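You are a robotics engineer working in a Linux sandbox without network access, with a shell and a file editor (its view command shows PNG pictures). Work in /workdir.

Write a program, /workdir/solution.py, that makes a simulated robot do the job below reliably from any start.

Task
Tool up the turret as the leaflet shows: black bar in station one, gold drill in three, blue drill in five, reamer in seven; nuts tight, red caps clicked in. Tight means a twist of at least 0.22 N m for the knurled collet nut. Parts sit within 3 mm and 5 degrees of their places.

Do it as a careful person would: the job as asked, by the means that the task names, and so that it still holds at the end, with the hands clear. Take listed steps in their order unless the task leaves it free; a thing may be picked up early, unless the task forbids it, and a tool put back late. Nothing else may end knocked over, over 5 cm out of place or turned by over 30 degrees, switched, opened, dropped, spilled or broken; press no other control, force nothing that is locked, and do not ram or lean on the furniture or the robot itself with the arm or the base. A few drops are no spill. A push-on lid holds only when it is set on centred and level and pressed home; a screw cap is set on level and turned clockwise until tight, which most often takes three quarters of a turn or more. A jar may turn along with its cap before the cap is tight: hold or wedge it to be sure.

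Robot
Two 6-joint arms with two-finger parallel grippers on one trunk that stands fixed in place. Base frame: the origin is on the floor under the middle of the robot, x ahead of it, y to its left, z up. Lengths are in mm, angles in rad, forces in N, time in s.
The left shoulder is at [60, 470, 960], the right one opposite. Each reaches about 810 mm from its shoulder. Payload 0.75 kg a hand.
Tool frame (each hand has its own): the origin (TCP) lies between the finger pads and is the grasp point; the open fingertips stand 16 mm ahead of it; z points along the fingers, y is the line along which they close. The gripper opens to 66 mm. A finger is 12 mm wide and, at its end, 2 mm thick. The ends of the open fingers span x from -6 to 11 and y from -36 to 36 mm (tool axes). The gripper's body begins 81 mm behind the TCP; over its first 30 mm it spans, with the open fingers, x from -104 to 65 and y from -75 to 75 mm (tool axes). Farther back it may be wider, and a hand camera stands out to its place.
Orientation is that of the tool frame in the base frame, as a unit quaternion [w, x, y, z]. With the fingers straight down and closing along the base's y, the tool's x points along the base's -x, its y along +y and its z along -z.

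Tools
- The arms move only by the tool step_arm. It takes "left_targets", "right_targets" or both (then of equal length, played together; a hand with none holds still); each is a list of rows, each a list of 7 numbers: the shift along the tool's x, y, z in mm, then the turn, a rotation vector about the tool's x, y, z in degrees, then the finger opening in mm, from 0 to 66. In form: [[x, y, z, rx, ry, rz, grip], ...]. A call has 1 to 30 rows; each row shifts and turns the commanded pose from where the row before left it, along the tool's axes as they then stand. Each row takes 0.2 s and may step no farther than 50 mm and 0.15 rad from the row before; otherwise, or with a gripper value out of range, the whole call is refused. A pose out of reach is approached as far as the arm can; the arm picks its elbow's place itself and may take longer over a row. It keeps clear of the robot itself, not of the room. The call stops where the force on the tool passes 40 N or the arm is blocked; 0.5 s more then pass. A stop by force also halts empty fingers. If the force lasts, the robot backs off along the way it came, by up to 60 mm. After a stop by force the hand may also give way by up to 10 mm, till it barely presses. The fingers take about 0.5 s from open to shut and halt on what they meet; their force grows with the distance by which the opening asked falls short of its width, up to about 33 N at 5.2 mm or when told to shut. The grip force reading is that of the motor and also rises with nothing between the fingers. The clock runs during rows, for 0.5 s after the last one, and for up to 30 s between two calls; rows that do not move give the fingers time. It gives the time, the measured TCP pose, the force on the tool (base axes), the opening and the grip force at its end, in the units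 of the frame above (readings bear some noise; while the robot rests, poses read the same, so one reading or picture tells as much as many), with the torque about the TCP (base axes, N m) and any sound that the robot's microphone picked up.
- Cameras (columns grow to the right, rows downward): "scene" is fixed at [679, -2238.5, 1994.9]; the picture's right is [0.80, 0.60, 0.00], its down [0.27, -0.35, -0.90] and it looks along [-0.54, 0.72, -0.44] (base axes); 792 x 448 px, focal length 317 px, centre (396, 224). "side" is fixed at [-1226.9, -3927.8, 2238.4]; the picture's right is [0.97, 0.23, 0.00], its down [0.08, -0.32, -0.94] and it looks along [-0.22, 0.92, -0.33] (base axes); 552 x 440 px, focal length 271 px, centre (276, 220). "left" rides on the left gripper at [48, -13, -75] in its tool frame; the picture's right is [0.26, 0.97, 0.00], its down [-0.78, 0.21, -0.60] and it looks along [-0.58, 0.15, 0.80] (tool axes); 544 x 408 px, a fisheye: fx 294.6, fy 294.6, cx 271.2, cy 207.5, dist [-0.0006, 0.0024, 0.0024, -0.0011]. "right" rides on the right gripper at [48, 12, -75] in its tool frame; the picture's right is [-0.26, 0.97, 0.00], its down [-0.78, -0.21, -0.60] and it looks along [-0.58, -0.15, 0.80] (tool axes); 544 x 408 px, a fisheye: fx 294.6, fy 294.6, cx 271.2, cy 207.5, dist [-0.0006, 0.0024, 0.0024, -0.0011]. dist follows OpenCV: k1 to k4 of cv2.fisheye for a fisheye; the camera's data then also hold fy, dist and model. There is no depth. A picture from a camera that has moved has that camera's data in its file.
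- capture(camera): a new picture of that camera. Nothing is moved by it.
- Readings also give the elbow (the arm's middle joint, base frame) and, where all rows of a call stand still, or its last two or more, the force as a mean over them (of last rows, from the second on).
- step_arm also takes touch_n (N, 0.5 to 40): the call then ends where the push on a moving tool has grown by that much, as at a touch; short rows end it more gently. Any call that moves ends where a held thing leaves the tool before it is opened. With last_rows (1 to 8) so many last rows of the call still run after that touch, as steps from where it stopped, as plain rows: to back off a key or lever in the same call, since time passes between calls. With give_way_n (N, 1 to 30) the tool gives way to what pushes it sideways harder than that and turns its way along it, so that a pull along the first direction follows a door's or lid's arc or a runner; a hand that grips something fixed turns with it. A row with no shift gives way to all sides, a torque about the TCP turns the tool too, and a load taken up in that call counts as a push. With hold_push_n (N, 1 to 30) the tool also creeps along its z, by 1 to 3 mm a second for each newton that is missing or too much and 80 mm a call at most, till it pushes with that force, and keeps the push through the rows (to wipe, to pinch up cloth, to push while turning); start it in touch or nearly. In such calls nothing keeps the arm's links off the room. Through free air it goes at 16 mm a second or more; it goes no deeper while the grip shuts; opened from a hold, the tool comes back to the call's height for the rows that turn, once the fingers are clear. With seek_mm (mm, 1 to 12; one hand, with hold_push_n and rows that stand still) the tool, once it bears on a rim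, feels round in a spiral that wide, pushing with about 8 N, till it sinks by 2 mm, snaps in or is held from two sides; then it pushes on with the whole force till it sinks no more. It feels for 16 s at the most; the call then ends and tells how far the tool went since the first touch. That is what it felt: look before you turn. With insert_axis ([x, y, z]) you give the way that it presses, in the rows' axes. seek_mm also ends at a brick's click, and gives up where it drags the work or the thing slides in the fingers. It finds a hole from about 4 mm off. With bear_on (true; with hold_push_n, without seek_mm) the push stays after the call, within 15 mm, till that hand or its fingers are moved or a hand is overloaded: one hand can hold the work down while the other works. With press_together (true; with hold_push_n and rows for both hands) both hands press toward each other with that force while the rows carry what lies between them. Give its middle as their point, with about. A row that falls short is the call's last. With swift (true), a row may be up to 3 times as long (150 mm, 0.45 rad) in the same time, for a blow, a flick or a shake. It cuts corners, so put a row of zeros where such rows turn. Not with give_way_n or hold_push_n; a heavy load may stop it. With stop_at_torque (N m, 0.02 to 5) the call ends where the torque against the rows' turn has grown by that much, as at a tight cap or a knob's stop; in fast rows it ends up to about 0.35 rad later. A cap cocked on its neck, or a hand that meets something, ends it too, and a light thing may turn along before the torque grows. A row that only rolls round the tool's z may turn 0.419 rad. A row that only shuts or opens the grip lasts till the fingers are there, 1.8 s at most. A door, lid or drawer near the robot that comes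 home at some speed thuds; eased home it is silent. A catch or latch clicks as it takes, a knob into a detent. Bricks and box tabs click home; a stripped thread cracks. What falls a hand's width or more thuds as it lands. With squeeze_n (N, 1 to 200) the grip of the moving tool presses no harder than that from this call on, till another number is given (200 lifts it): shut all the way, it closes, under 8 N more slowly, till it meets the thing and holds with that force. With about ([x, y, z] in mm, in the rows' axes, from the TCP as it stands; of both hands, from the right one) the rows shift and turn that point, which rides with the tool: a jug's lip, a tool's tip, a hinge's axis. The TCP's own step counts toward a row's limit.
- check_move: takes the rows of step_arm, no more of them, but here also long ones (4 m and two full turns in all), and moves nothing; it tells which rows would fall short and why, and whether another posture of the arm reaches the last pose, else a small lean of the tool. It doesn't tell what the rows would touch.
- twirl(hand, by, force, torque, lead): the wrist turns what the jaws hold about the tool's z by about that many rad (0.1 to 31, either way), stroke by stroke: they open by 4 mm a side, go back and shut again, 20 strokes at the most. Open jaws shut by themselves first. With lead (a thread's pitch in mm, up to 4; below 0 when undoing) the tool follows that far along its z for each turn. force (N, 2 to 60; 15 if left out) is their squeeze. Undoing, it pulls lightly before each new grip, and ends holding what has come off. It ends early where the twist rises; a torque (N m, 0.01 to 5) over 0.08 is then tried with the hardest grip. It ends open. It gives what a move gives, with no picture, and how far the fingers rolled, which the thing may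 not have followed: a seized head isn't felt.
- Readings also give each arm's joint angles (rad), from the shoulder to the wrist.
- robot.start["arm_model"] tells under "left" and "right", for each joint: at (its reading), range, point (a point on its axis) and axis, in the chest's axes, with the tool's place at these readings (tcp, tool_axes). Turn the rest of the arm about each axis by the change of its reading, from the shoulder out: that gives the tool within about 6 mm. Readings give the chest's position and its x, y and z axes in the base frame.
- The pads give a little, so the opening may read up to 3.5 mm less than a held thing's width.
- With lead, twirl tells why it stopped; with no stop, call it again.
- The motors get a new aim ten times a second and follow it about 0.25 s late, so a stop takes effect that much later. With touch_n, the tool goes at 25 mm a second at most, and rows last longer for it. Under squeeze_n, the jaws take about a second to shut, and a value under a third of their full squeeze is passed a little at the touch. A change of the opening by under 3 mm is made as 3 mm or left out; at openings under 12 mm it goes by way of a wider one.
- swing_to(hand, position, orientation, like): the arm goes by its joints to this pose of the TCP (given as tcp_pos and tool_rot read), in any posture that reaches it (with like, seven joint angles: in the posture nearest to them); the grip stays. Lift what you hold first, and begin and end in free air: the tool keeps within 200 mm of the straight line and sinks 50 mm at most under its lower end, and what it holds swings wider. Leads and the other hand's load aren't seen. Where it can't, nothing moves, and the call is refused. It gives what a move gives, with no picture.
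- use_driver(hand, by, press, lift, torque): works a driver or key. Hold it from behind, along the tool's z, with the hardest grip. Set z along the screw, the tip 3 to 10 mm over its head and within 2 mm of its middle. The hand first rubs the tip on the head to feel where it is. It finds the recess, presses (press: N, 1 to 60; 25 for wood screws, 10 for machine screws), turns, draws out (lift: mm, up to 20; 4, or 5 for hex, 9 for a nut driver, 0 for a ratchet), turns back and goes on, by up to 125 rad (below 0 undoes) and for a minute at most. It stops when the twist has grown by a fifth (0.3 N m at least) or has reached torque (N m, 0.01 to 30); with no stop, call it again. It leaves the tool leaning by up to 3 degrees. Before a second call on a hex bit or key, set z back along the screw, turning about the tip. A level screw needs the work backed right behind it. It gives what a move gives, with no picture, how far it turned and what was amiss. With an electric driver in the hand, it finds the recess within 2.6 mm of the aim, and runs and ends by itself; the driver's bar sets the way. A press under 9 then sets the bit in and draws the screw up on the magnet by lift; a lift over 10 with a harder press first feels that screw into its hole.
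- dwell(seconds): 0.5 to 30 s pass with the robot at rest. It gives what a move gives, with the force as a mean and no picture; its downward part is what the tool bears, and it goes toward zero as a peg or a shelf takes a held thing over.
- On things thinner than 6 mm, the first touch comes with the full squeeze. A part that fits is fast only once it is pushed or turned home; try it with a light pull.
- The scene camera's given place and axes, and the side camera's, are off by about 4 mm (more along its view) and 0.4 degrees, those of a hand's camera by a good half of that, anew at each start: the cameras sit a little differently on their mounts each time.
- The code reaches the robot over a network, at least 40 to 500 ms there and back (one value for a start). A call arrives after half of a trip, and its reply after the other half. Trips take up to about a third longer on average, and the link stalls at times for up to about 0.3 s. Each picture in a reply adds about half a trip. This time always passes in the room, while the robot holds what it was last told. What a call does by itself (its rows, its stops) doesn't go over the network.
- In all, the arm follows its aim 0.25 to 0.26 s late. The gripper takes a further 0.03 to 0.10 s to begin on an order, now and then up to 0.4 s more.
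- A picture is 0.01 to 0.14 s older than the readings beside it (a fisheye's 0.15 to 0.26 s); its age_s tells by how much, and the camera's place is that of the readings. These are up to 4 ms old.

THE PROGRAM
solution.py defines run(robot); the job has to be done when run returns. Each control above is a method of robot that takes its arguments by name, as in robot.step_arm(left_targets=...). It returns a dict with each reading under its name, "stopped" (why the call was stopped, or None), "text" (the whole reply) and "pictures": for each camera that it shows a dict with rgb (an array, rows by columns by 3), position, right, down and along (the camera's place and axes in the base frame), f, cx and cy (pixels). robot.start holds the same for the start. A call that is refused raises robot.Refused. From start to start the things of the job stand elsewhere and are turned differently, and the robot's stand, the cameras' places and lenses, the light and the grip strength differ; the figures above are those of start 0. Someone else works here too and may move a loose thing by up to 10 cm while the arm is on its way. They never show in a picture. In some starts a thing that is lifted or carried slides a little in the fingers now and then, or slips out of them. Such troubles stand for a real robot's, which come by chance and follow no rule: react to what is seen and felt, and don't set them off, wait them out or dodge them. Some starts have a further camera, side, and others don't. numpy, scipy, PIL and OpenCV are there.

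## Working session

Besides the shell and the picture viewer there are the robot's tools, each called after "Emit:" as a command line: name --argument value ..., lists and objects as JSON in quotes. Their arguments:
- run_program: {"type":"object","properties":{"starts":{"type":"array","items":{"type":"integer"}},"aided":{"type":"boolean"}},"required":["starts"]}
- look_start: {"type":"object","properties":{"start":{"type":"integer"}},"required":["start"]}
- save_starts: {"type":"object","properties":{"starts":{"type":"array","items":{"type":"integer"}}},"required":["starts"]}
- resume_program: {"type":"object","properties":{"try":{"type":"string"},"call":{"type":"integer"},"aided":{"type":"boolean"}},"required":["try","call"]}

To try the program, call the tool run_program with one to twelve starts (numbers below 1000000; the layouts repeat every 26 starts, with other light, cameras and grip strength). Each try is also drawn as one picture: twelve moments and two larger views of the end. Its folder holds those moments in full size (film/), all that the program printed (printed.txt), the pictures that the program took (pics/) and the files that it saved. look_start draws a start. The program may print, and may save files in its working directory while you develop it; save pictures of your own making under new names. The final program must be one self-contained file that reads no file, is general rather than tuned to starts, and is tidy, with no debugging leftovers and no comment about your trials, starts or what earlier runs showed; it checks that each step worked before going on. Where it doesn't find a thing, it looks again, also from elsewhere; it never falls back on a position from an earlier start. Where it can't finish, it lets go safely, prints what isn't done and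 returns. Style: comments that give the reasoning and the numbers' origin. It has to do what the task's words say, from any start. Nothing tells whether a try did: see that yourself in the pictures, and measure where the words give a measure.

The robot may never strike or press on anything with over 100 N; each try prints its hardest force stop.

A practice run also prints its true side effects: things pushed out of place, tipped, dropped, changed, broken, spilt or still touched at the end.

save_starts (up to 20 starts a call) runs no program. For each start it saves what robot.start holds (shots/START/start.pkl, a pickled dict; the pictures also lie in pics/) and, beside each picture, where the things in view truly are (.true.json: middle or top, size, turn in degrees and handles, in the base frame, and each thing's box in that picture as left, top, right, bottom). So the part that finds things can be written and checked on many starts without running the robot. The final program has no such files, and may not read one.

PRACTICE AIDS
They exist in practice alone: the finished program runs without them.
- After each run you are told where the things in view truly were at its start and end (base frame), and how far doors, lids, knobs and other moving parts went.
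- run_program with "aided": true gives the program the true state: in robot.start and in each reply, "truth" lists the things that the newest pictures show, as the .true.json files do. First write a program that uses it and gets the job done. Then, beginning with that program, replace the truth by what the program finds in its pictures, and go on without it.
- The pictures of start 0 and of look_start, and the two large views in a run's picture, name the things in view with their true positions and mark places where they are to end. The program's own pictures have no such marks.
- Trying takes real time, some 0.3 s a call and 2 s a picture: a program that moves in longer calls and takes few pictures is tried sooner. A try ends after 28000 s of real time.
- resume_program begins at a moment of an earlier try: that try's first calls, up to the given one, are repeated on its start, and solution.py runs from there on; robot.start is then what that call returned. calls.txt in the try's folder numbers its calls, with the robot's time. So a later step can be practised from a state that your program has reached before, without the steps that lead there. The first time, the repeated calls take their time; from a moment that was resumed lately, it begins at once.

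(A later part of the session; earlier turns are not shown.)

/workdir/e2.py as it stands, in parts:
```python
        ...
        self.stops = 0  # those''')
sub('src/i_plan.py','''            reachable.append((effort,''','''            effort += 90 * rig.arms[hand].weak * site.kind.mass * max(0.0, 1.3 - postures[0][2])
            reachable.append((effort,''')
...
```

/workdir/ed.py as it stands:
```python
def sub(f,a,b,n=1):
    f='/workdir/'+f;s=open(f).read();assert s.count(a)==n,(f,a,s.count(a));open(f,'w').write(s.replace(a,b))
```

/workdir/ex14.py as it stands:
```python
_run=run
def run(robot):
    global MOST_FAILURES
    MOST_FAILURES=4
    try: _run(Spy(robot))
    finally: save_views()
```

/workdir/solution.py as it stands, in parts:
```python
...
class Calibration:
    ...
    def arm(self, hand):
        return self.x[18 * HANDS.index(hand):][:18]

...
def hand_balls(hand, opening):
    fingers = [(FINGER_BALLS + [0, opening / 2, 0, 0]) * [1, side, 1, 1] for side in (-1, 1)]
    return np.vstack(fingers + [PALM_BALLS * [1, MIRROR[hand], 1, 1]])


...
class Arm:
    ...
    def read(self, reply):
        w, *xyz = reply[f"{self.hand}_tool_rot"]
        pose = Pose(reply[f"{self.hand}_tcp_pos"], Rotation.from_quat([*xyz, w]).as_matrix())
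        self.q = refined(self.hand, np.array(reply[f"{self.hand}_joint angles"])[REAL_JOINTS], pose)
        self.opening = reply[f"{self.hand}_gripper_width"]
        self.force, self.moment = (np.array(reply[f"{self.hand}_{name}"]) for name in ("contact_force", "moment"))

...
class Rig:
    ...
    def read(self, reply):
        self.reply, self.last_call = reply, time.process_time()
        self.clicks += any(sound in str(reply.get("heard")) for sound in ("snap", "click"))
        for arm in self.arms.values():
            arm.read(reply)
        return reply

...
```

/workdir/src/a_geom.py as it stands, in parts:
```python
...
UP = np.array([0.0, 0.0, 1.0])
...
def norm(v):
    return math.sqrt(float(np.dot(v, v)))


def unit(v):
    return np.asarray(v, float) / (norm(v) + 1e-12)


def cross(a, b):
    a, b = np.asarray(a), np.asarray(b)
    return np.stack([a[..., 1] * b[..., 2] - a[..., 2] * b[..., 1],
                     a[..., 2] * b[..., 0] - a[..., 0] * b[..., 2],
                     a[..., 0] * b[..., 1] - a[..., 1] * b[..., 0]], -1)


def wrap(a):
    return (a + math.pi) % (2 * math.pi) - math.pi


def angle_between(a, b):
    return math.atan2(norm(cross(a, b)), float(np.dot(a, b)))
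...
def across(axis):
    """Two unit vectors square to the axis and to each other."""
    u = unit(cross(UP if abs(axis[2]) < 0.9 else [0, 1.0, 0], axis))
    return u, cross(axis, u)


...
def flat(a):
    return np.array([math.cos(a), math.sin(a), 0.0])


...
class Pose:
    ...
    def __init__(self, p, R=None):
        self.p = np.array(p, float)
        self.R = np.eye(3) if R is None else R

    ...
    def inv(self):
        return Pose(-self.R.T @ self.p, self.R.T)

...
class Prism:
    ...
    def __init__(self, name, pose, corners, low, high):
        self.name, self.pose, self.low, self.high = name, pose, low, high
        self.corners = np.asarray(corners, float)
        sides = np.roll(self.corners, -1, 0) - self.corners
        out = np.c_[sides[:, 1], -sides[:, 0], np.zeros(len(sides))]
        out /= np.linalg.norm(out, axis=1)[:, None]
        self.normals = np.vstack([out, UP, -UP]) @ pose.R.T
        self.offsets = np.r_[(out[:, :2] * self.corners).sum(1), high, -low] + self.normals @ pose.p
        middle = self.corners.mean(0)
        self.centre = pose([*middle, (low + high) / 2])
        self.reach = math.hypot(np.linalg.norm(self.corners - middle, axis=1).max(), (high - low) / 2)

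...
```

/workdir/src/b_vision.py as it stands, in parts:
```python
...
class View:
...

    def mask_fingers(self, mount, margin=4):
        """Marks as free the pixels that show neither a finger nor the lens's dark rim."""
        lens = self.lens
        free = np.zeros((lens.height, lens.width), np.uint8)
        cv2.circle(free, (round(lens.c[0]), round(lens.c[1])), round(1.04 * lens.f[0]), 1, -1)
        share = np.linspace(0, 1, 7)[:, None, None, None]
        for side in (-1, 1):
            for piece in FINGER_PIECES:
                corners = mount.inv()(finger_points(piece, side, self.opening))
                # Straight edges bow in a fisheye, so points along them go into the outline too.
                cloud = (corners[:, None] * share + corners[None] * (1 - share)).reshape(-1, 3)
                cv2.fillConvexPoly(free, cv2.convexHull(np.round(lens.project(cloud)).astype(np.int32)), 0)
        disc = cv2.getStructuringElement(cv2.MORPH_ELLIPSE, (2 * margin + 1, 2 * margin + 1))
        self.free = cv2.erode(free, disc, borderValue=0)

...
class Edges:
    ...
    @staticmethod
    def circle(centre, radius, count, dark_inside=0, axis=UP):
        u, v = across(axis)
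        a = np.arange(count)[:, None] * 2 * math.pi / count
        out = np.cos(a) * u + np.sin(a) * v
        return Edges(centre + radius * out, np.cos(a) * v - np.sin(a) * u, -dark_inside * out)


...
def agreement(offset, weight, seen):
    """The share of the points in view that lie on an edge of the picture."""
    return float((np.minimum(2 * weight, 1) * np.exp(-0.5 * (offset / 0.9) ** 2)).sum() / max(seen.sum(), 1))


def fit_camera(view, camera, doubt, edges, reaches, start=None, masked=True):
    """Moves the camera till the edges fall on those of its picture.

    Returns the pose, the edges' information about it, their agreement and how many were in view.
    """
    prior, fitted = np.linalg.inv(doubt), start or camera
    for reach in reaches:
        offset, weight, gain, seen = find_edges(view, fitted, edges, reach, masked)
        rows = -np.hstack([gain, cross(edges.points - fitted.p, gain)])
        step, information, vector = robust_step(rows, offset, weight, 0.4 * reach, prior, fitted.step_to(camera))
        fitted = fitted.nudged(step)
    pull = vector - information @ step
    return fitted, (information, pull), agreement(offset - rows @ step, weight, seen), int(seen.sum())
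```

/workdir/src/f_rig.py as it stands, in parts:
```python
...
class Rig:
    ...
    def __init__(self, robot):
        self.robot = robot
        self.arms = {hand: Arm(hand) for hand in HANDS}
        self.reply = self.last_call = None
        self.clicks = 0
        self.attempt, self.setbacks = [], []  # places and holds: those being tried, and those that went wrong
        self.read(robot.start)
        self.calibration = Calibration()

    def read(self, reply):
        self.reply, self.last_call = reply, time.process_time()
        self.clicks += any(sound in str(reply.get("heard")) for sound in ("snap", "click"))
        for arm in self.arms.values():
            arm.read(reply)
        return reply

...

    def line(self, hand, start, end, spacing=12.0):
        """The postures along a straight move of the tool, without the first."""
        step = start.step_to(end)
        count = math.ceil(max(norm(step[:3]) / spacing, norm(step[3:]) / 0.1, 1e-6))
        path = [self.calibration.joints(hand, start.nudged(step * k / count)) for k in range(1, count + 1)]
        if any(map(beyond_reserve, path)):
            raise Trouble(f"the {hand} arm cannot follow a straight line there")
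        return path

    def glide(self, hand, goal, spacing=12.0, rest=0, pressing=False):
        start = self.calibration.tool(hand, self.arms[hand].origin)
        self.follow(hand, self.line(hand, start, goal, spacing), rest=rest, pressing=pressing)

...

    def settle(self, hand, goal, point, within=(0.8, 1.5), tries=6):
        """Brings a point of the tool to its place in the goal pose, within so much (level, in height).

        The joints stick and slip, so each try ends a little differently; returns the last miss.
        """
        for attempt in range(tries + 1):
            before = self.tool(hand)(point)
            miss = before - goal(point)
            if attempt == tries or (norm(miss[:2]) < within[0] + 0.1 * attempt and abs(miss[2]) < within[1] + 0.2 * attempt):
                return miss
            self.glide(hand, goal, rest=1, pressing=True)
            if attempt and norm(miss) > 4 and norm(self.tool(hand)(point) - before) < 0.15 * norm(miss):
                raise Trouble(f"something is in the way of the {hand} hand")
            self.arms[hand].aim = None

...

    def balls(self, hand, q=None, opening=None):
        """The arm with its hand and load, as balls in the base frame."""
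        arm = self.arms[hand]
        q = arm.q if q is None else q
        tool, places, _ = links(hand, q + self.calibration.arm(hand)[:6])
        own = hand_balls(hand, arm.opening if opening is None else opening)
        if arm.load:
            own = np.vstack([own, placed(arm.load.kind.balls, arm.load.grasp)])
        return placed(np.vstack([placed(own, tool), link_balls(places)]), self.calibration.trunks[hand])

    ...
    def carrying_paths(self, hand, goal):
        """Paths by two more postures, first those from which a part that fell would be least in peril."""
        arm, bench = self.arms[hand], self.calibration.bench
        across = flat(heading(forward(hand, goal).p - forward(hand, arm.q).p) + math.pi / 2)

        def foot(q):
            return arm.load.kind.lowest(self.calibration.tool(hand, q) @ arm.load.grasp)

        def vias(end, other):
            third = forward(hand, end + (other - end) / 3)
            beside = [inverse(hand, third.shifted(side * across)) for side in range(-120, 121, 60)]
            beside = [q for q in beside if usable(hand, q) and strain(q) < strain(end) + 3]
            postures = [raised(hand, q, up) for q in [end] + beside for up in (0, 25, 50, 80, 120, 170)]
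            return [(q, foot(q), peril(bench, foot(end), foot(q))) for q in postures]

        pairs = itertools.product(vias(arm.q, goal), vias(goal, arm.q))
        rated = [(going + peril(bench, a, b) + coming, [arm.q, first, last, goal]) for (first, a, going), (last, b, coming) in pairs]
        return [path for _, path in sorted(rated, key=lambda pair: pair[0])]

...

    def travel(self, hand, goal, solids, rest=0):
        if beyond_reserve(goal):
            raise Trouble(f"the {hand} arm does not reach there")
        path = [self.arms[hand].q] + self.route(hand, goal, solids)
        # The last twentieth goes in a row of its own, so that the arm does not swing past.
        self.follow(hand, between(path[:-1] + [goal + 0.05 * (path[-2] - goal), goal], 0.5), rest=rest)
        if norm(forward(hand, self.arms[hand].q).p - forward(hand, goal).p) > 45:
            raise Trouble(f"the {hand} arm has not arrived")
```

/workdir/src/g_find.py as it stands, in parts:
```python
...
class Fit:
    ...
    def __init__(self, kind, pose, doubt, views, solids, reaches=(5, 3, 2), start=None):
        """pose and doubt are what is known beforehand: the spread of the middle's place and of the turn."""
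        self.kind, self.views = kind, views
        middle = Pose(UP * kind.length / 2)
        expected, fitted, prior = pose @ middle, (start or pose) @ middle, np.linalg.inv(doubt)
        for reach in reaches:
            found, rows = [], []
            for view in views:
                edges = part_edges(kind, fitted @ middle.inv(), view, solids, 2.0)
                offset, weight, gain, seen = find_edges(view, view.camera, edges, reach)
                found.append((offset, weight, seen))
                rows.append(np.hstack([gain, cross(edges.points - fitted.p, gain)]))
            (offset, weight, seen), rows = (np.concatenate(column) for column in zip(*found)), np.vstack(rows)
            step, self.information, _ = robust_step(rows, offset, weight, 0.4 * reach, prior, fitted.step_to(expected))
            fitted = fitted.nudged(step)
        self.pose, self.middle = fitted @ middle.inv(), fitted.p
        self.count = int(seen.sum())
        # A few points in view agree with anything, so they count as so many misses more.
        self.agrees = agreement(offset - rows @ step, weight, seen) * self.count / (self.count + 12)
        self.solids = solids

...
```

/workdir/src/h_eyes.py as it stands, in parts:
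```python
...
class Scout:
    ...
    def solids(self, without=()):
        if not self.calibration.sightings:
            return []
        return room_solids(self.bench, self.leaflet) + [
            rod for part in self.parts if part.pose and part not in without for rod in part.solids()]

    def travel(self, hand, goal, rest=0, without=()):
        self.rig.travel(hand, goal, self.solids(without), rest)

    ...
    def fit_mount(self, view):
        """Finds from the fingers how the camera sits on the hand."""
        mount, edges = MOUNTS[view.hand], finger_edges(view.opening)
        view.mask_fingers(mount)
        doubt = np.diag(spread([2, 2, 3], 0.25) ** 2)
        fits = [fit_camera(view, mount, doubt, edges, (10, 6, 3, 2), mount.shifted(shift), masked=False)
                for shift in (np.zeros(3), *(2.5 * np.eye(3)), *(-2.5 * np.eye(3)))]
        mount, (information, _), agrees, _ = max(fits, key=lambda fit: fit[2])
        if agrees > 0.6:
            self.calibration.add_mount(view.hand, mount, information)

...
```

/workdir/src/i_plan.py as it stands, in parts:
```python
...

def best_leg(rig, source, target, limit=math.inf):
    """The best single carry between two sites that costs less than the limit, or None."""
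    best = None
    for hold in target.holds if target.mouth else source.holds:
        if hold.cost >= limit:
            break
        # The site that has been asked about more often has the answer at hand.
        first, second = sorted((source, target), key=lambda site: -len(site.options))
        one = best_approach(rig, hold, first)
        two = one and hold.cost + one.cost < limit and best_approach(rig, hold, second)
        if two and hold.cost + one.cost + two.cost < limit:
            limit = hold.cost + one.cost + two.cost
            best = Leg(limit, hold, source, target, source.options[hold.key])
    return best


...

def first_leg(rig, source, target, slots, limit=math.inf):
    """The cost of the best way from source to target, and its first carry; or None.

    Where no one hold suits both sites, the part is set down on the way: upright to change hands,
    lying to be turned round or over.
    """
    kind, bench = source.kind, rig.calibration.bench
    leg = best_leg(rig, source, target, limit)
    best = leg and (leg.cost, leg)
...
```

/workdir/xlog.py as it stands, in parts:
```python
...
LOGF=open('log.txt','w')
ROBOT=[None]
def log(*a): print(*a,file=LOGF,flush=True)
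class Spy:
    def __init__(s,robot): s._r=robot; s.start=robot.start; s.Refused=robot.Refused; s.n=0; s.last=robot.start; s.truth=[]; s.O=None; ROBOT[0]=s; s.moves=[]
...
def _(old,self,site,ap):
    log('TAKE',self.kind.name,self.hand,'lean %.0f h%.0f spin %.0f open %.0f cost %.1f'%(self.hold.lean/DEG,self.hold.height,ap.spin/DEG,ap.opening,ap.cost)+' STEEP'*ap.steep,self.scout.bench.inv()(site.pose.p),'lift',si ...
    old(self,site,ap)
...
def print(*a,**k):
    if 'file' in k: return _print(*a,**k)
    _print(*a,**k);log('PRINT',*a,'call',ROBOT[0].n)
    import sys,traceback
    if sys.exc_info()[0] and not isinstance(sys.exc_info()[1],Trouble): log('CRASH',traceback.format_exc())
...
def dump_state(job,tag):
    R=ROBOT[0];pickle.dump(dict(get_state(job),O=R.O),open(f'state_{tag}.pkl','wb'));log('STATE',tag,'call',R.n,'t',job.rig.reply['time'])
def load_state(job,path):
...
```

```bash
cd /workdir; cat src/c_bench.py; sed -n 1,170p src/g_find.py
```

```text
# ------------------------------------------------------------------------------- the fixtures
# Measured from calibrated hand camera pictures, in the bench's frame: its origin is on the table
# under the turret's middle, and station one lies towards -x.
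TURRET_TOP, TURRET_APOTHEM, STATION_CIRCLE, STATION_RADIUS = 62.0, 116.1, 83.0, 10.25
HUB_RADIUS, HUB_TOP = 32.6, 65.3
OCTAGON = [TURRET_APOTHEM / math.cos(math.pi / 8) * flat((k + 0.5) * math.pi / 4)[:2] for k in range(8)]
# name: outline, top, holes, their radius
RACKS = {
    "holder rack": (rectangle(-45.3, 115.3, 164.8, 325.4), 43.6,
                    [(x, y) for x in (-5.1, 74.8) for y in (204.8, 284.7)], 10.8),
    "small rack": (rectangle(-137.1, -12.7, -414.4, -165.5), 22.0,
                   [(x, y) for x in (-44.4, -106.2) for y in (-196.7, -258.5, -320.3, -382.1)], 10.65),
    "tool rack": (rectangle(32.3, 87.8, -385.2, -164.5), 33.0, [], 0.0)}
TOOL_SLOTS = [np.array([60.0, y, 5.0]) for y in (-192.5, -247.5, -302.5, -357.5)]
TABLE = rectangle(-215, 480, -595, 595)
LEAFLET_WIDTH, LEAFLET_DEPTH, LEAFLET_HEIGHT = 420.0, 193.0, 265.0


def station(number):
    """The middle of a station's mouth; they count counter-clockwise from the front."""
    return TURRET_TOP * UP - STATION_CIRCLE * flat((number - 1) * math.pi / 4)


HOLES = [station(number)[:2] for number in range(1, 9)] + [slot[:2] for slot in TOOL_SLOTS] + [
    hole for _, _, holes, _ in RACKS.values() for hole in holes]


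def over_hole(bench, point):
    return np.linalg.norm(bench.inv()(point)[:2] - HOLES, axis=1).min() < 12


def fixture_solids(bench):
    return [Prism("turret", bench, OCTAGON, 0, TURRET_TOP),
            Prism("turret base", bench, rectangle(-100, 100, -100, 100), 0, 10),
            Rod("hub", bench(UP * TURRET_TOP), UP, HUB_TOP - TURRET_TOP, HUB_RADIUS)
            ] + [Prism(name, bench, rack[0], 0, rack[1]) for name, rack in RACKS.items()]


def room_solids(bench, leaflet):
    """The bench with all that stands on and round it; leaflet is the middle of its front edge."""
    half, slope = LEAFLET_WIDTH / 2, math.hypot(LEAFLET_DEPTH, LEAFLET_HEIGHT)
    sheet = bench @ leaflet @ Pose(np.zeros(3), about_y(math.atan2(LEAFLET_DEPTH, LEAFLET_HEIGHT)))
    return fixture_solids(bench) + [
        Prism("leaflet", sheet, rectangle(-2, 30, -half, half), 0, slope),
        Prism("leaflet base", bench @ leaflet, rectangle(0, LEAFLET_DEPTH, -half, half), 0, 4),
        Prism("table", bench, TABLE, -60, 0),
        Prism("tool chest", bench, rectangle(-50, 500, 625, 1400), -700, 235)]


def outline(corners, z, bright_inside):
    lines = []
    for a, b in zip(corners, np.roll(corners, -1, 0)):
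        way = unit([*(b - np.asarray(a)), 0])
        lines.append(Edges.line([*a, z] + 3 * way, [*b, z] - 3 * way, 6, bright_inside * cross(way, UP)))
    return Edges.joined(lines)


@lru_cache(maxsize=None)
def fixture_edges():
    edges = [outline(OCTAGON, TURRET_TOP, 0), Edges.circle(UP * HUB_TOP, HUB_RADIUS, 36, 1)]
    edges += [Edges.circle(station(n), STATION_RADIUS, 18, 1) for n in range(1, 9)]
    for corners, top, holes, radius in RACKS.values():
        edges.append(outline(corners, top, 1))
        edges += [Edges.circle(np.array([*hole, top]), radius, 12, 1) for hole in holes]
    return Edges.joined(edges)


def visible_fixture_edges(view, bench, solids):
    edges = fixture_edges().moved(bench)
    eye = view.camera.p
    # The hub's near rim lies between two dark faces; only its far half is an edge of the picture.
    on_hub = np.abs(edges.points[:, 2] - bench.p[2] - HUB_TOP) < 0.5
    edges = edges[~(on_hub & (((eye - edges.points) * edges.side).sum(1) < 0))]
    edges = edges[view.shows(edges.points)]
    lifted = edges.points + 0.6 * UP
    return edges[~hidden(fixture_solids(bench), eye, lifted) & ~hidden(solids, eye, lifted, 2.0)]


def find_turret(view, top):
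    """Looks for the ring of black station mouths, as it would lie on the level z = top.

    Returns the pixels of the mouths, their station numbers and the ring's middle; or None.
    """
    size = 1.5
    xs, ys = np.arange(150, 850, size), np.arange(-450, 450, size)
    grid = np.stack([*np.meshgrid(xs, ys, indexing="ij"), np.full((len(xs), len(ys)), top)], -1)
    pixels = view.project(grid)
    grey = sample(view.image, pixels).max(-1)
    free = sample(view.free, pixels, cv2.INTER_NEAREST)
    # Closing with a disc wider than a mouth gives the brightness of the steel round it.
    around = cv2.morphologyEx(grey, cv2.MORPH_CLOSE, cv2.getStructuringElement(cv2.MORPH_ELLIPSE, (23, 23)))
    _, _, boxes, centres = cv2.connectedComponentsWithStats(((grey < 0.6 * around) & (free > 0)).astype(np.uint8))
    area = boxes[:, 4] * size ** 2 / (math.pi * STATION_RADIUS ** 2)
    fill, aspect = boxes[:, 4] / np.maximum(boxes[:, 2] * boxes[:, 3], 1), boxes[:, 2] / np.maximum(boxes[:, 3], 1)
    keep = (area > 0.5) & (area < 1.7) & (fill > 0.65) & (aspect > 0.65) & (aspect < 1.55)
    spots = np.c_[xs[0] + centres[keep, 1] * size, ys[0] + centres[keep, 0] * size] @ [1, 1j]
    ring = np.array([station(n)[:2] @ [1, 1j] for n in range(1, 9)])
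    best = None
    for a in spots:
        for b in spots:
            for n in range(8):
                # Two spots taken as the next but one stations fix the ring's size and turn. The
                # camera's pose is some degrees off as yet, so both may be off too.
                scale = (b - a) / (ring[(n + 2) % 8] - ring[n])
                if not 0.85 < abs(scale) < 1.18 or abs(np.angle(scale)) > math.pi / 8:
                    continue
                middle = a - scale * ring[n]
                gaps = np.abs(middle + scale * ring[:, None] - spots)
                hit = gaps.min(1) < 9
                merit = hit.sum() - gaps.min(1)[hit].mean() / 9
                if hit.sum() >= 5 and (best is None or merit > best[0]):
                    best = merit, spots[gaps.argmin(1)[hit]], np.flatnonzero(hit) + 1, middle
    if best is None:
        return None
    _, found, numbers, middle = best
    points = np.c_[found.real, found.imag, np.full(len(found), top)]
    return view.project(points), numbers, np.array([middle.real, middle.imag, top])


# -------------------------------------------------------------------------------- calibration
def spread(mm, degrees):
    return np.r_[np.broadcast_to(mm, 3), np.broadcast_to(degrees, 3) * DEG]


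class Calibration:
    """Where hands, cameras and bench truly are, from every picture that shows the fixtures.

    The readings come from the motors. What they are off by is, to about 0.1 degrees and 0.3 mm,
    a fixed angle at each joint. Each arm thus has 18 unknowns: six joint offsets, the camera's
    place on its mount and the arm's on the trunk. The bench has four: its place and its turn.
    So that what has been found stays valid, the bench is kept where it was first seen, and what
    is learnt of its place moves the robot instead.
    """

    ARM_DOUBT = np.r_[np.array([1.5, 1.0, 1.0, 4.0, 3.0, 4.0]) * DEG, spread([2, 2, 3], 0.3), spread(2.0, 0.3)]
    BENCH_DOUBT = np.array([500, 500, 30, 0.3])
    PICTURE_DOUBT = np.diag(spread(0.5, 0.12) ** 2)  # play in the joints, steps of their encoders

    def __init__(self):
        self.guess = np.zeros(40)
        self.x = np.zeros(40)
        self.prior = np.diag(np.r_[self.ARM_DOUBT, self.ARM_DOUBT, self.BENCH_DOUBT] ** -2.0)
        self.doubt = np.linalg.inv(self.prior)
        self.sightings = []
        self.mount_sightings = []
        self.bench = Pose(np.zeros(3))
        self.mounts, self.trunks = {}, {}
        self.update()

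    def arm(self, hand):
        return self.x[18 * HANDS.index(hand):][:18]

    def put_bench(self, origin):
        self.x[36:39] = self.guess[36:39] = origin
        self.bench = Pose(origin)
        self.update()

    def update(self):
        robot = self.bench @ Pose(self.x[36:39], about_z(self.x[39])).inv()
        for hand in HANDS:
            error = self.arm(hand)
            self.mounts[hand] = MOUNTS[hand].nudged(error[6:12])
            self.trunks[hand] = robot @ Pose(error[12:15]) @ Pose(np.zeros(3)).turned(turn(error[15:]), SHOULDER[hand])

    def tool(self, hand, q):
        """The tool's true pose at these joint readings."""
        return self.trunks[hand] @ forward(hand, q + self.arm(hand)[:6])

    def camera(self, hand, q):
        """The camera's true pose, and how it moves against the bench with each unknown."""
        tool, mount, trunk = self.tool(hand, q), self.mounts[hand], self.trunks[hand]
        camera = tool @ mount
        J = np.zeros((6, 40))
        own = J[:, 18 * HANDS.index(hand):][:, :18]
        own[:, :6] = jacobian(hand, q + self.arm(hand)[:6], trunk.inv()(camera.p))
        own[:3, 6:9] = own[3:, 9:12] = tool.R
        own[:, 12:] = np.eye(6)
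        own[:3, 15:] = cross(np.eye(3), camera.p - SHOULDER[hand]).T
        J[:3, 36:39] = -np.eye(3)
        J[:, 39] = -np.r_[cross(UP, camera.p - self.bench.p), UP]
        return camera, J

    def predict(self, hand, q):
        camera, J = self.camera(hand, q)
        return camera, J @ self.doubt @ J.T + self.PICTURE_DOUBT

    def add(self, hand, q, camera, information, pull):
        """Takes in a camera pose that was fitted to the fixtures."""
        # Without its prior the fit would have ended here; a picture's own errors cap its weight.
        camera = camera.nudged(np.linalg.solve(information + np.diag(spread(30, 6) ** -2), pull))
        information = information @ np.linalg.inv(np.eye(6) + self.PICTURE_DOUBT @ information)
        self.sightings.append((hand, q, camera, information))
        # The first pictures were taken from all over; of the later ones the newest are enough.
        del self.sightings[40:-60]
        self.solve(4 if len(self.sightings) < 8 else 1)

    def add_mount(self, hand, mount, information):
        """Takes in a place of the camera that was fitted to the fingers."""
        floor = np.diag(spread(0.4, 0.3) ** 2)
        information = information @ np.linalg.inv(np.eye(6) + floor @ information)
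        self.mount_sightings.append((hand, mount, information))
        self.solve(1)

    def solve(self, rounds):
        for _ in range(rounds):
            A, b = self.prior.copy(), self.prior @ (self.guess - self.x)
            for hand, q, seen, information in self.sightings:
                camera, J = self.camera(hand, q)
                miss = camera.step_to(seen)
                # A picture that was fitted wrongly must not drag the others along.
                weight = 1.0 if len(self.sightings) < 8 else 1 / (1 + miss @ information @ miss / 25)
                A += weight * J.T @ information @ J
                b += weight * J.T @ information @ miss
            for hand, mount, information in self.mount_sightings:
                at = slice(18 * HANDS.index(hand) + 6, 18 * HANDS.index(hand) + 12)
                A[at, at] += information
                b[at] += information @ self.mounts[hand].step_to(mount)
            self.doubt = np.linalg.inv(A)
            self.x = self.x + self.doubt @ b
            self.update()

    def joints(self, hand, tool):
        """The joint readings at which the tool truly has this pose; None if it is too far."""
        q = inverse(hand, self.trunks[hand].inv() @ tool)
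        return None if q is None else q - self.arm(hand)[:6]


# ------------------------------------------------------------------------------ finding things
def colour_ratios(view, pixels):
    """At these pixels the logarithms of red over green, of green over blue, and of green."""
    red, green, blue = np.moveaxis(np.log(np.float32(sample(view.blurred, pixels)) + 6), -1, 0)
    return np.stack([red - green, green - blue, green], -1)


def has_colour(colour, ratios):
    """Sorts colour ratios, taken against those of the bench's wood, by the parts' materials."""
    redder, yellower, lighter = np.moveaxis(ratios, -1, 0)
    grey = (redder < -0.06) & (yellower < -0.1) & (yellower > -0.55)
    return {"red": redder > 0.45, "brass": (redder < 0.45) & (yellower > 0.22), "blue": yellower < -0.55,
            "black": grey & (lighter < -0.5),
            # Steel also mirrors the wood, so only about half of it looks grey.
            "steel": grey & (lighter > -0.85)}[colour]


class Backdrop:
    """What a view should show if the bench were bare, and where it shows something else."""

    def __init__(self, view, bench, solids, wood=None):
        pixels = np.stack(np.meshgrid(np.arange(0.0, view.lens.width, 2), np.arange(0.0, view.lens.height, 2)), -1)
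        ratios, free = colour_ratios(view, pixels), view.free[::2, ::2] > 0
        self.evidence = np.zeros(free.shape, np.float32)  # 1: something else, -1: bare, 0: cannot tell
        self.wood = wood  # the table's colour; the one handed in is for views that show too little of it
        stations = [station(n)[:2] for n in range(1, 9)]
        tops = [(TABLE, 0.0, [], 0), (OCTAGON, TURRET_TOP, stations, STATION_RADIUS)] + list(RACKS.values())
        for corners, top, holes, radius in tops:
            points = view.on_level(pixels, bench.p[2] + top)
            on = free & (Prism("top", bench, corners, -99, 99).distance(points) < -3)
            local = bench.inv()(points[on])[:, :2]
            plain = ~hidden(solids + view.blockers, view.camera.p, points[on] + 3 * UP, 2.0)
            for hole in holes:
                plain &= np.linalg.norm(local - hole, axis=1) > radius + 3
            if corners is OCTAGON:
                plain &= np.linalg.norm(local, axis=1) > HUB_RADIUS + 4
            on[on] = plain
            if on.sum() < 300:
                continue
            usual = np.median(ratios[on], 0)
            off = ratios[on] - usual
            # Shadows keep the colour to within 0.05 and darken by 0.6 at most.
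            self.evidence[on] = np.where((np.hypot(off[:, 0], off[:, 1]) > 0.12) | (off[:, 2] < -0.75), 1, -1)
            if corners is TABLE and (wood is None or (on.sum() > 1500 and norm((usual - wood)[:2]) < 0.1)):
                self.wood = usual


@lru_cache(maxsize=8)
def edge_field(view):
    """Each pixel's edge strength (0 to 1) and direction, as a vector of twice its angle."""
    dx, dy = (cv2.Sobel(view.image, cv2.CV_32F, *order, scale=1 / 8) for order in ((1, 0), (0, 1)))
    xx, yy, xy = (dx * dx).mean(2), (dy * dy).mean(2), (dx * dy).mean(2)
    weight = np.clip((np.sqrt(xx + yy) - 2) / 5, 0, 1) / (xx + yy + 1e-6) * view.free
    return cv2.GaussianBlur(np.dstack([(xx - yy) * weight, 2 * xy * weight]), (0, 0), 1.3)


def ground_grid(xs, ys):
    return np.stack([*np.meshgrid(xs, ys, indexing="ij"), np.zeros((len(xs), len(ys)))], -1)


def leaflet_place(views, bench):
    """The leaflet's place on the bench: the rectangle of its size where no view shows wood."""
    size = 2.0
    xs, ys = np.arange(90, 480, size), np.arange(-460, 460, size)
    grid = bench(ground_grid(xs, ys))
    wood = np.zeros(grid.shape[:2], np.float32)
    for view in views:
        wood += (sample(view.backdrop.evidence, view.project(grid) / 2, cv2.INTER_NEAREST) < 0) & ~hidden(
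            fixture_solids(bench), view.camera.p, grid + UP)
    wood = np.minimum(wood, 1)
    rim = outline(rectangle(0, LEAFLET_DEPTH, -LEAFLET_WIDTH / 2, LEAFLET_WIDTH / 2), 0, 1)
    rim = rim[rim.points[:, 0] < 0.6 * LEAFLET_DEPTH]
    places = ground_grid(np.arange(130, 300, 3.0), np.arange(-180, 180, 5.0)).reshape(-1, 3)
    best = None
    for angle in np.arange(-21, 22, 1.5) * DEG:
        turned = rim.moved(Pose(np.zeros(3), about_z(angle)))
        merit = 0
        for step in (-9, -3, 3, 9):
            cells = ((places[:, None] + turned.points + step * turned.side)[..., :2] - [xs[0], ys[0]]) / size
            merit = merit + np.sign(step) * sample(wood, cells[..., ::-1]).mean(1)
        if best is None or merit.max() > best[0]:
            best = merit.max(), Pose(places[merit.argmax()], about_z(angle))
    return best[1]


def level_under(points, bench):
    """The height over the table of the fixture, if any, that lies under each point."""
    level = np.zeros(points.shape[:-1])
    for solid in fixture_solids(bench):
        if isinstance(solid, Prism):
            over = solid.distance(points * [1, 1, 0] + UP * (bench.p[2] + 1)) < 0
            level[over] = np.maximum(level[over], solid.high)
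    return level


class Clutter:
    """Cells over the bench, rated by how well the views agree that something stands there."""

    def __init__(self, views, bench, solids):
        size = 4.0
        grid = bench(ground_grid(np.arange(-210, 400, size), np.arange(-590, 590, size)))
        level = level_under(grid, bench)
        grid[..., 2] += level
        self.cells = grid + UP * np.array([5.0, 18.0, 34.0, 60.0])[:, None, None, None]
        total, count = np.zeros((2,) + self.cells.shape[:-1], np.float32)
        for view in views:
            evidence = sample(view.backdrop.evidence, view.project(self.cells) / 2, cv2.INTER_NEAREST)
            told = evidence != 0
            evidence[told] *= ~hidden(solids, view.camera.p, self.cells[told])
            total += evidence
            count += np.abs(evidence)
        self.merit = np.array([cv2.GaussianBlur(layer, (0, 0), 5 / size) for layer in np.maximum(total / (count + 1), 0)])
        # Steel hardly shows on steel, so all of the fixtures' tops is worth a try in the end.
        self.merit[0] = np.maximum(self.merit[0], 0.11 * (level > 20))
        self.known = []
        for solid in solids:
            if solid.name == "leaflet base":
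                self.merit[:, solid.distance(self.cells[0]) < 4] = 0
            elif isinstance(solid, Rod) and solid.name != "hub":
                self.strike_off([solid])

    def strike_off(self, rods):
        self.known += rods
        for rod in rods:
            self.merit[rod.distance(self.cells) < 12] = 0

    def is_open(self, spot):
        return all(rod.distance(spot) > 10 for rod in self.known)

    def spots(self, most):
        """The best places, one by one."""
        for _ in range(most):
            if self.merit.max() < 0.1:
                return
            spot = self.cells[np.unravel_index(self.merit.argmax(), self.merit.shape)]
            self.merit[:, np.linalg.norm((self.cells[0] - spot)[..., :2], axis=-1) < 24] = 0
            yield spot


def views_of(point, views, solids, most=5):
    """The views that show the point and its surroundings best."""
    cloud = point + 20 * np.array([(0, 0, 0), (1, 0, 0), (-1, 0, 0), (0, 1, 0), (0, -1, 0), (0, 0, 1)])
    rated = []
    for view in views:
        share = (view.shows(cloud) & ~hidden(solids + view.blockers, view.camera.p, cloud + 3 * UP)).mean()
        if share > 0.4:
            rated.append((share ** 2 / norm(point - view.camera.p), view))
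    return [view for _, view in sorted(rated, key=lambda pair: -pair[0])[:most]]


def part_edges(kind, pose, view, solids, spacing):
    edges = kind.edges(pose, view.camera.p, spacing)
    edges = edges[view.shows(edges.points)]
    return edges[~hidden(solids + view.blockers, view.camera.p, edges.points + 0.7 * UP, -0.3)]


class Fit:
    """A part's pose as fitted to the edges in some views, and how well it suits them."""

    def __init__(self, kind, pose, doubt, views, solids, reaches=(5, 3, 2), start=None):
        """pose and doubt are what is known beforehand: the spread of the middle's place and of the turn."""
        self.kind, self.views = kind, views
        middle = Pose(UP * kind.length / 2)
        expected, fitted, prior = pose @ middle, (start or pose) @ middle, np.linalg.inv(doubt)
        for reach in reaches:
            found, rows = [], []
            for view in views:
                edges = part_edges(kind, fitted @ middle.inv(), view, solids, 2.0)
```

```bash
cd /workdir; python3 - <<'E'
import ast
src=open('/workdir/solution.py').read();tree=ast.parse(src)
calls={}
for n in ast.walk(tree):
    if isinstance(n,ast.Call):
        nm=n.func.attr if isinstance(n.func,ast.Attribute) else getattr(n.func,'id',None)
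        calls.setdefault(nm,[]).append((len(n.args)+50*any(isinstance(a,ast.Starred) for a in n.args),{k.arg for k in n.keywords}))
def check(f,name,method):
    a=f.args;args=[x.arg for x in a.args][method:]
    for i,x in enumerate(args):
        if i>=len(args)-len(a.defaults):
            c=calls.get(name,[])
            if not any(n>i or x in k for n,k in c): print('never given:',name,x)
            elif all(n>i or x in k for n,k in c): print('always given:',name,x,len(c))
for n in tree.body:
    if isinstance(n,ast.FunctionDef): check(n,n.name,0)
    if isinstance(n,ast.ClassDef):
        for f in n.body:
            if isinstance(f,ast.FunctionDef):
                st=any(getattr(d,'id','')=='staticmethod' for d in f.decorator_list)
                check(f,n.name if f.name=='__init__' else f.name,0 if st else 1)
E
grep -n "fit_camera(" src/*; grep -n "\.reply\|wrap(" xlog.py ex14.py exdrop.py | cut -c1-80; grep -n "across(" src/*
```

```text
always given: hides grow 1
always given: hides grow 1
never given: mask_fingers margin
always given: Edges side 5
always given: fit_camera start 2
always given: edges spacing 2
always given: hides grow 1
never given: glide spacing
always given: glide rest 10
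always given: settle within 2
always given: settle tries 2
never given: balls opening
always given: Backdrop wood 3
never given: Fit start
always given: best_leg limit 5
always given: first_leg limit 2
src/b_vision.py:230:def fit_camera(view, camera, doubt, edges, reaches, start=None, masked=True):
src/h_eyes.py:43:        fits = [fit_camera(view, mount, doubt, edges, (10, 6, 3, 2), mount.shifted(shift), masked=False)
src/h_eyes.py:88:            camera, evidence, agrees, _ = fit_camera(view, expected, doubt, edges,
xlog.py:58:    log('TAKE',self.kind.name,self.hand,'lean %.0f h%.0f spin %.0f op
xlog.py:95:    if len(views)==1 or f.merit>.4: log(' AT',step,'v',[v.index for v
xlog.py:120:    log('SPANNER',self.hand,'lean %.0f spin %.0f stroke %.0f off %.0
xlog.py:135:        log('   swing got %.1f'%(wrap(heading(self.rig.tool(self.han
xlog.py:144:    R=ROBOT[0];pickle.dump(dict(get_state(job),O=R.O),open(f'state_{
src/a_geom.py:54:    return turn((unit(axis) if norm(axis) > 1e-9 else across(a)[0]) * angle_between(a, b))
src/a_geom.py:67:def across(axis):
src/b_vision.py:151:        u, v = across(axis)
```

```bash
cd /workdir; grep -n "glide(\|Edges.circle(\|scout.travel(\|self.travel(\|\.line(hand\|\.line(self" src/* | cut -c1-190
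```

```text
src/c_bench.py:62:    edges = [outline(OCTAGON, TURRET_TOP, 0), Edges.circle(UP * HUB_TOP, HUB_RADIUS, 36, 1)]
src/c_bench.py:63:    edges += [Edges.circle(station(n), STATION_RADIUS, 18, 1) for n in range(1, 9)]
src/c_bench.py:66:        edges += [Edges.circle(np.array([*hole, top]), radius, 12, 1) for hole in holes]
src/d_parts.py:88:                    found.append(Edges.circle(UP * z, r, round(2 * math.pi * r / spacing)))
src/d_parts.py:97:                found.append(Edges.circle(UP * z, r, round(2 * math.pi * r / spacing), 1))
src/f_rig.py:174:    def glide(self, hand, goal, spacing=12.0, rest=0, pressing=False):
src/f_rig.py:176:        self.follow(hand, self.line(hand, start, goal, spacing), rest=rest, pressing=pressing)
src/f_rig.py:200:            self.glide(hand, goal, rest=1, pressing=True)
src/h_eyes.py:36:            self.travel(hand, PARKED)
src/h_eyes.py:116:                    self.travel(hand, q, rest=1)
src/j_hands.py:20:        rig.glide(hand, backed_off(tool, distance, steep), rest=1)
src/j_hands.py:35:        rig.glide(hand, backed_off(tool, distance, steep), rest=1)
src/j_hands.py:43:    scout.travel(hand, rig.calibration.joints(hand, backed_off(first, steep=True)), rest=2)
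src/j_hands.py:46:        rig.glide(hand, backed_off(first, height, steep=True), rest=1)
src/j_hands.py:50:        rig.glide(hand, first.shifted(share * shift), rest=1)
src/j_hands.py:84:        scout.travel(hand, rig.calibration.joints(hand, ready), rest=2)
src/j_hands.py:111:            path = rig.line(hand, rig.tool(hand), start.shifted(UP * (up - lag)))
src/j_hands.py:164:        self.scout.travel(self.hand, self.rig.calibration.joints(self.hand, over), rest=1)
src/j_hands.py:236:            self.rig.glide(self.hand, self.tool_for(goal + UP * up), rest=1)
src/j_hands.py:237:        self.rig.glide(self.hand, self.tool_for(goal), rest=1)
src/j_hands.py:244:            self.rig.glide(self.hand, self.tool_for(goal), rest=1)
src/j_hands.py:288:            self.rig.glide(self.hand, self.tool_for(place + top - UP * DIP), rest=1)
src/j_hands.py:372:        self.scout.travel(self.hand, self.rig.calibration.joints(self.hand, backed_off(self.tool(0.0))), rest=2)
src/k_job.py:319:                        self.rig.glide(hand, backed_off(self.rig.tool(hand), 15).shifted(15 * UP), rest=1)
```

```bash
cd /workdir; python3 - <<'E'
from ed import sub
import re
sub('src/a_geom.py','''def wrap(a):
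    return (a + math.pi) % (2 * math.pi) - math.pi


''','')
sub('src/a_geom.py','self.name, self.pose, self.low, self.high = name, pose, low, high\n        self.corners = np.asarray(corners, float)\n        sides = np.roll(self.corners, -1, 0) - self.corners',
 'self.name, self.high, corners = name, high, np.asarray(corners, float)\n        sides = np.roll(corners, -1, 0) - corners')
sub('src/a_geom.py','(out[:, :2] * self.corners)','(out[:, :2] * corners)')
sub('src/a_geom.py','middle = self.corners.mean(0)','middle = corners.mean(0)')
sub('src/a_geom.py','np.linalg.norm(self.corners - middle','np.linalg.norm(corners - middle')
sub('src/a_geom.py','''def across(axis):
    """Two unit vectors square to the axis and to each other."""
    u = unit(cross(UP if abs(axis[2]) < 0.9 else [0, 1.0, 0], axis))
    return u, cross(axis, u)
''','''def across(axis):
    """A unit vector square to the axis."""
    return unit(cross(UP if abs(axis[2]) < 0.9 else [0, 1.0, 0], axis))
''')
sub('src/a_geom.py','across(a)[0]','across(a)')
sub('src/b_vision.py','''    def circle(centre, radius, count, dark_inside=0, axis=UP):
        u, v = across(axis)
''','''    def circle(centre, radius, count, dark_inside=0):
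        u, v, _ = np.eye(3)
''')
sub('src/b_vision.py','def mask_fingers(self, mount, margin=4):\n        """Marks as free the pixels that show neither a finger nor the lens\'s dark rim."""','def mask_fingers(self, mount):\n        """Marks as free the pixels that are 4 or more from a finger and from the lens\'s dark rim."""')
sub('src/b_vision.py','''        disc = cv2.getStructuringElement(cv2.MORPH_ELLIPSE, (2 * margin + 1, 2 * margin + 1))
        self.free = cv2.erode(free, disc, borderValue=0)''','''        self.free = cv2.erode(free, cv2.getStructuringElement(cv2.MORPH_ELLIPSE, (9, 9)), borderValue=0)''')
sub('src/b_vision.py','reaches, start=None, masked=True):','reaches, start, masked=True):')
sub('src/b_vision.py','Returns the pose, the edges\' information about it, their agreement and how many were in view.','Returns the pose, the edges\' information about it and their agreement.')
sub('src/b_vision.py','np.linalg.inv(doubt), start or camera','np.linalg.inv(doubt), start')
sub('src/b_vision.py','agreement(offset - rows @ step, weight, seen), int(seen.sum())','agreement(offset - rows @ step, weight, seen)')
sub('src/h_eyes.py','mount, (information, _), agrees, _ = max(','mount, (information, _), agrees = max(')
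sub('src/h_eyes.py','''            camera, evidence, agrees, _ = fit_camera(view, expected, doubt, edges,
                                                     (8, 6, 4, 3, 2) if count < 6 else (5, 3, 2), start)''','''            reaches = (8, 6, 4, 3, 2) if count < 6 else (5, 3, 2)
            camera, evidence, agrees = fit_camera(view, expected, doubt, edges, reaches, start)''')
sub('src/h_eyes.py','''    def travel(self, hand, goal, rest=0, without=()):
        self.rig.travel(hand, goal, self.solids(without), rest)''','''    def travel(self, hand, goal, rest=0):
        self.rig.travel(hand, goal, self.solids(), rest)''')
sub('src/g_find.py','reaches=(5, 3, 2), start=None):','reaches=(5, 3, 2)):')
sub('src/g_find.py','''        expected, fitted, prior = pose @ middle, (start or pose) @ middle, np.linalg.inv(doubt)''','''        expected, fitted, prior = pose @ middle, pose @ middle, np.linalg.inv(doubt)''')
sub('src/g_find.py','step, self.information, _ = robust_step','step, _, _ = robust_step')
sub('src/g_find.py','def __init__(self, view, bench, solids, wood=None):','def __init__(self, view, bench, solids, wood):')
sub('src/f_rig.py','self.reply = self.last_call = None','self.last_call = None')
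sub('src/f_rig.py','self.reply, self.last_call = reply, time.process_time()','self.last_call = time.process_time()')
sub('src/f_rig.py','def line(self, hand, start, end, spacing=12.0):\n        """The postures along a straight move of the tool, without the first."""','def line(self, hand, start, end):\n        """The postures, up to 12 mm apart, along a straight move of the tool; without the first."""')
sub('src/f_rig.py','norm(step[:3]) / spacing, norm','norm(step[:3]) / 12.0, norm')
sub('src/f_rig.py','def glide(self, hand, goal, spacing=12.0, rest=0, pressing=False):','def glide(self, hand, goal, pressing=False):')
sub('src/f_rig.py','self.line(hand, start, goal, spacing), rest=rest, pressing','self.line(hand, start, goal), rest=1, pressing')
sub('src/f_rig.py','def settle(self, hand, goal, point, within=(0.8, 1.5), tries=6):','def settle(self, hand, goal, point, within, tries):')
sub('src/f_rig.py','''each try ends a little differently; returns the last miss.''','''each try ends a little differently.''')
sub('src/f_rig.py','                return miss\n','                return\n')
sub('src/f_rig.py','def balls(self, hand, q=None, opening=None):','def balls(self, hand, q=None):')
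sub('src/f_rig.py','hand_balls(hand, arm.opening if opening is None else opening)','hand_balls(hand, arm.opening)')
sub('src/f_rig.py','        across = flat(heading','        sideways = flat(heading')
sub('src/f_rig.py','side * across','side * sideways')
sub('src/f_rig.py','def travel(self, hand, goal, solids, rest=0):','def travel(self, hand, goal, solids, rest):')
sub('src/i_plan.py','def best_leg(rig, source, target, limit=math.inf):','def best_leg(rig, source, target, limit):')
sub('src/i_plan.py','def first_leg(rig, source, target, slots, limit=math.inf):','def first_leg(rig, source, target, slots, limit):')
for f in ('src/f_rig.py','src/j_hands.py','src/k_job.py'):
    s=open(f).read()
    s='\n'.join(re.sub(r', rest=1(?=\)$|, pressing=True)','',l) if '.glide(' in l else l for l in s.split('\n'))
    open(f,'w').write(s)
s=open('xlog.py').read().replace("self.rig.reply['time']","ROBOT[0].last['time']").replace("job.rig.reply['time']","ROBOT[0].last['time']").replace("ROBOT=[None]\n","ROBOT=[None]\ndef wrap(a): return (a+math.pi)%(2*math.pi)-math.pi\n");open('xlog.py','w').write(s)
E
grep -n "glide(\|\.corners\|\.pose\b.*solid\|solid\.pose\|solid\.low\|settle(" src/* | cut -c1-170; python3 build.py; diff <(cat bak/src_c17a/*) solution.py | grep -c '^[<>]'; python3 t110.py | tail -3; cat ex14.py
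```

```text
src/f_rig.py:174:    def glide(self, hand, goal, pressing=False):
src/f_rig.py:190:    def settle(self, hand, goal, point, within, tries):
src/f_rig.py:200:            self.glide(hand, goal, pressing=True)
src/h_eyes.py:29:            rod for part in self.parts if part.pose and part not in without for rod in part.solids()]
src/h_eyes.py:85:        parts = [rod for part in self.parts if part.pose for rod in part.solids()]
src/h_eyes.py:190:        return Fit(part.kind, part.pose, doubt, views, self.solids([part]), (7, 4, 3, 2))
src/h_eyes.py:204:        newest = Fit(kind, fit.pose, SEATED, views[-1:], solids)
src/i_plan.py:73:        return lift_to_clear(self.kind, self.pose, self.solids)
src/i_plan.py:76:        return [solid for solid in self.solids if norm(solid.centre - self.pose.p) < solid.reach + reach]
src/j_hands.py:20:        rig.glide(hand, backed_off(tool, distance, steep))
src/j_hands.py:21:    rig.settle(hand, tool, hold.pad, (1.0, 1.2), 4)
src/j_hands.py:35:        rig.glide(hand, backed_off(tool, distance, steep))
src/j_hands.py:46:        rig.glide(hand, backed_off(first, height, steep=True))
src/j_hands.py:50:        rig.glide(hand, first.shifted(share * shift))
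src/j_hands.py:236:            self.rig.glide(self.hand, self.tool_for(goal + UP * up))
src/j_hands.py:237:        self.rig.glide(self.hand, self.tool_for(goal))
src/j_hands.py:244:            self.rig.glide(self.hand, self.tool_for(goal))
src/j_hands.py:288:            self.rig.glide(self.hand, self.tool_for(place + top - UP * DIP))
src/j_hands.py:392:        self.rig.settle(self.hand, self.tool(0.0, sunk), self.hold.pad, (1.2, 1.2), 3)
src/k_job.py:42:        return Site(self.kind, self.pose(bench), solids, mouth)
src/k_job.py:89:        return Site(part.kind, part.pose, self.scout.solids([part]) + list(more))
src/k_job.py:93:        pose, solids = step.pose(self.scout.bench), self.scout.solids([step.part, self.carry and self.carry.part])
src/k_job.py:154:                later = max(later, taking_cost(self.rig, Site(neighbour.kind, neighbour.pose, solids)) / 2)
src/k_job.py:180:            end = best_drag(self.rig, leg, Site(part.kind, part.pose, scout.solids([part, stick])), cost - LEG_COST)
src/k_job.py:194:            cost = taking_cost(self.rig, Site(part.kind, part.pose, self.scout.solids(self.loose)))
src/k_job.py:222:            freed = taking_cost(self.rig, Site(part.kind, part.pose, self.scout.solids([part, other])))
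src/k_job.py:232:            best = best_shove(self.rig, Site(part.kind, part.pose, self.scout.solids([part, other])))
src/k_job.py:319:                        self.rig.glide(hand, backed_off(self.rig.tool(hand), 15).shifted(15 * UP))
125
[-0.67  0.12] [ 0.   -0.55] 3 40.0
[-0.67  0.12] [-0.04  0.28] 3 40.0
[-0.67  0.12] [-0.15  0.22] 3 40.0
_run=run
def run(robot):
    global MOST_FAILURES
    MOST_FAILURES=4
    try: _run(Spy(robot))
    finally: save_views()
```

```bash
cd /workdir; cp -r src bak/src_c17b; cp solution.py bak/final_c17b.py; python3 -c "import ast;ast.parse(open('solution.py').read())"; tail -8 solution.py
```

```text
def run(robot):
    job = Job(robot)
    job.work()
    job.withdraw()
    left = [str(step) for step in job.steps if not step.done]
    print("Not done: " + "; ".join(left) + "." if left else "The turret is tooled up.")
```

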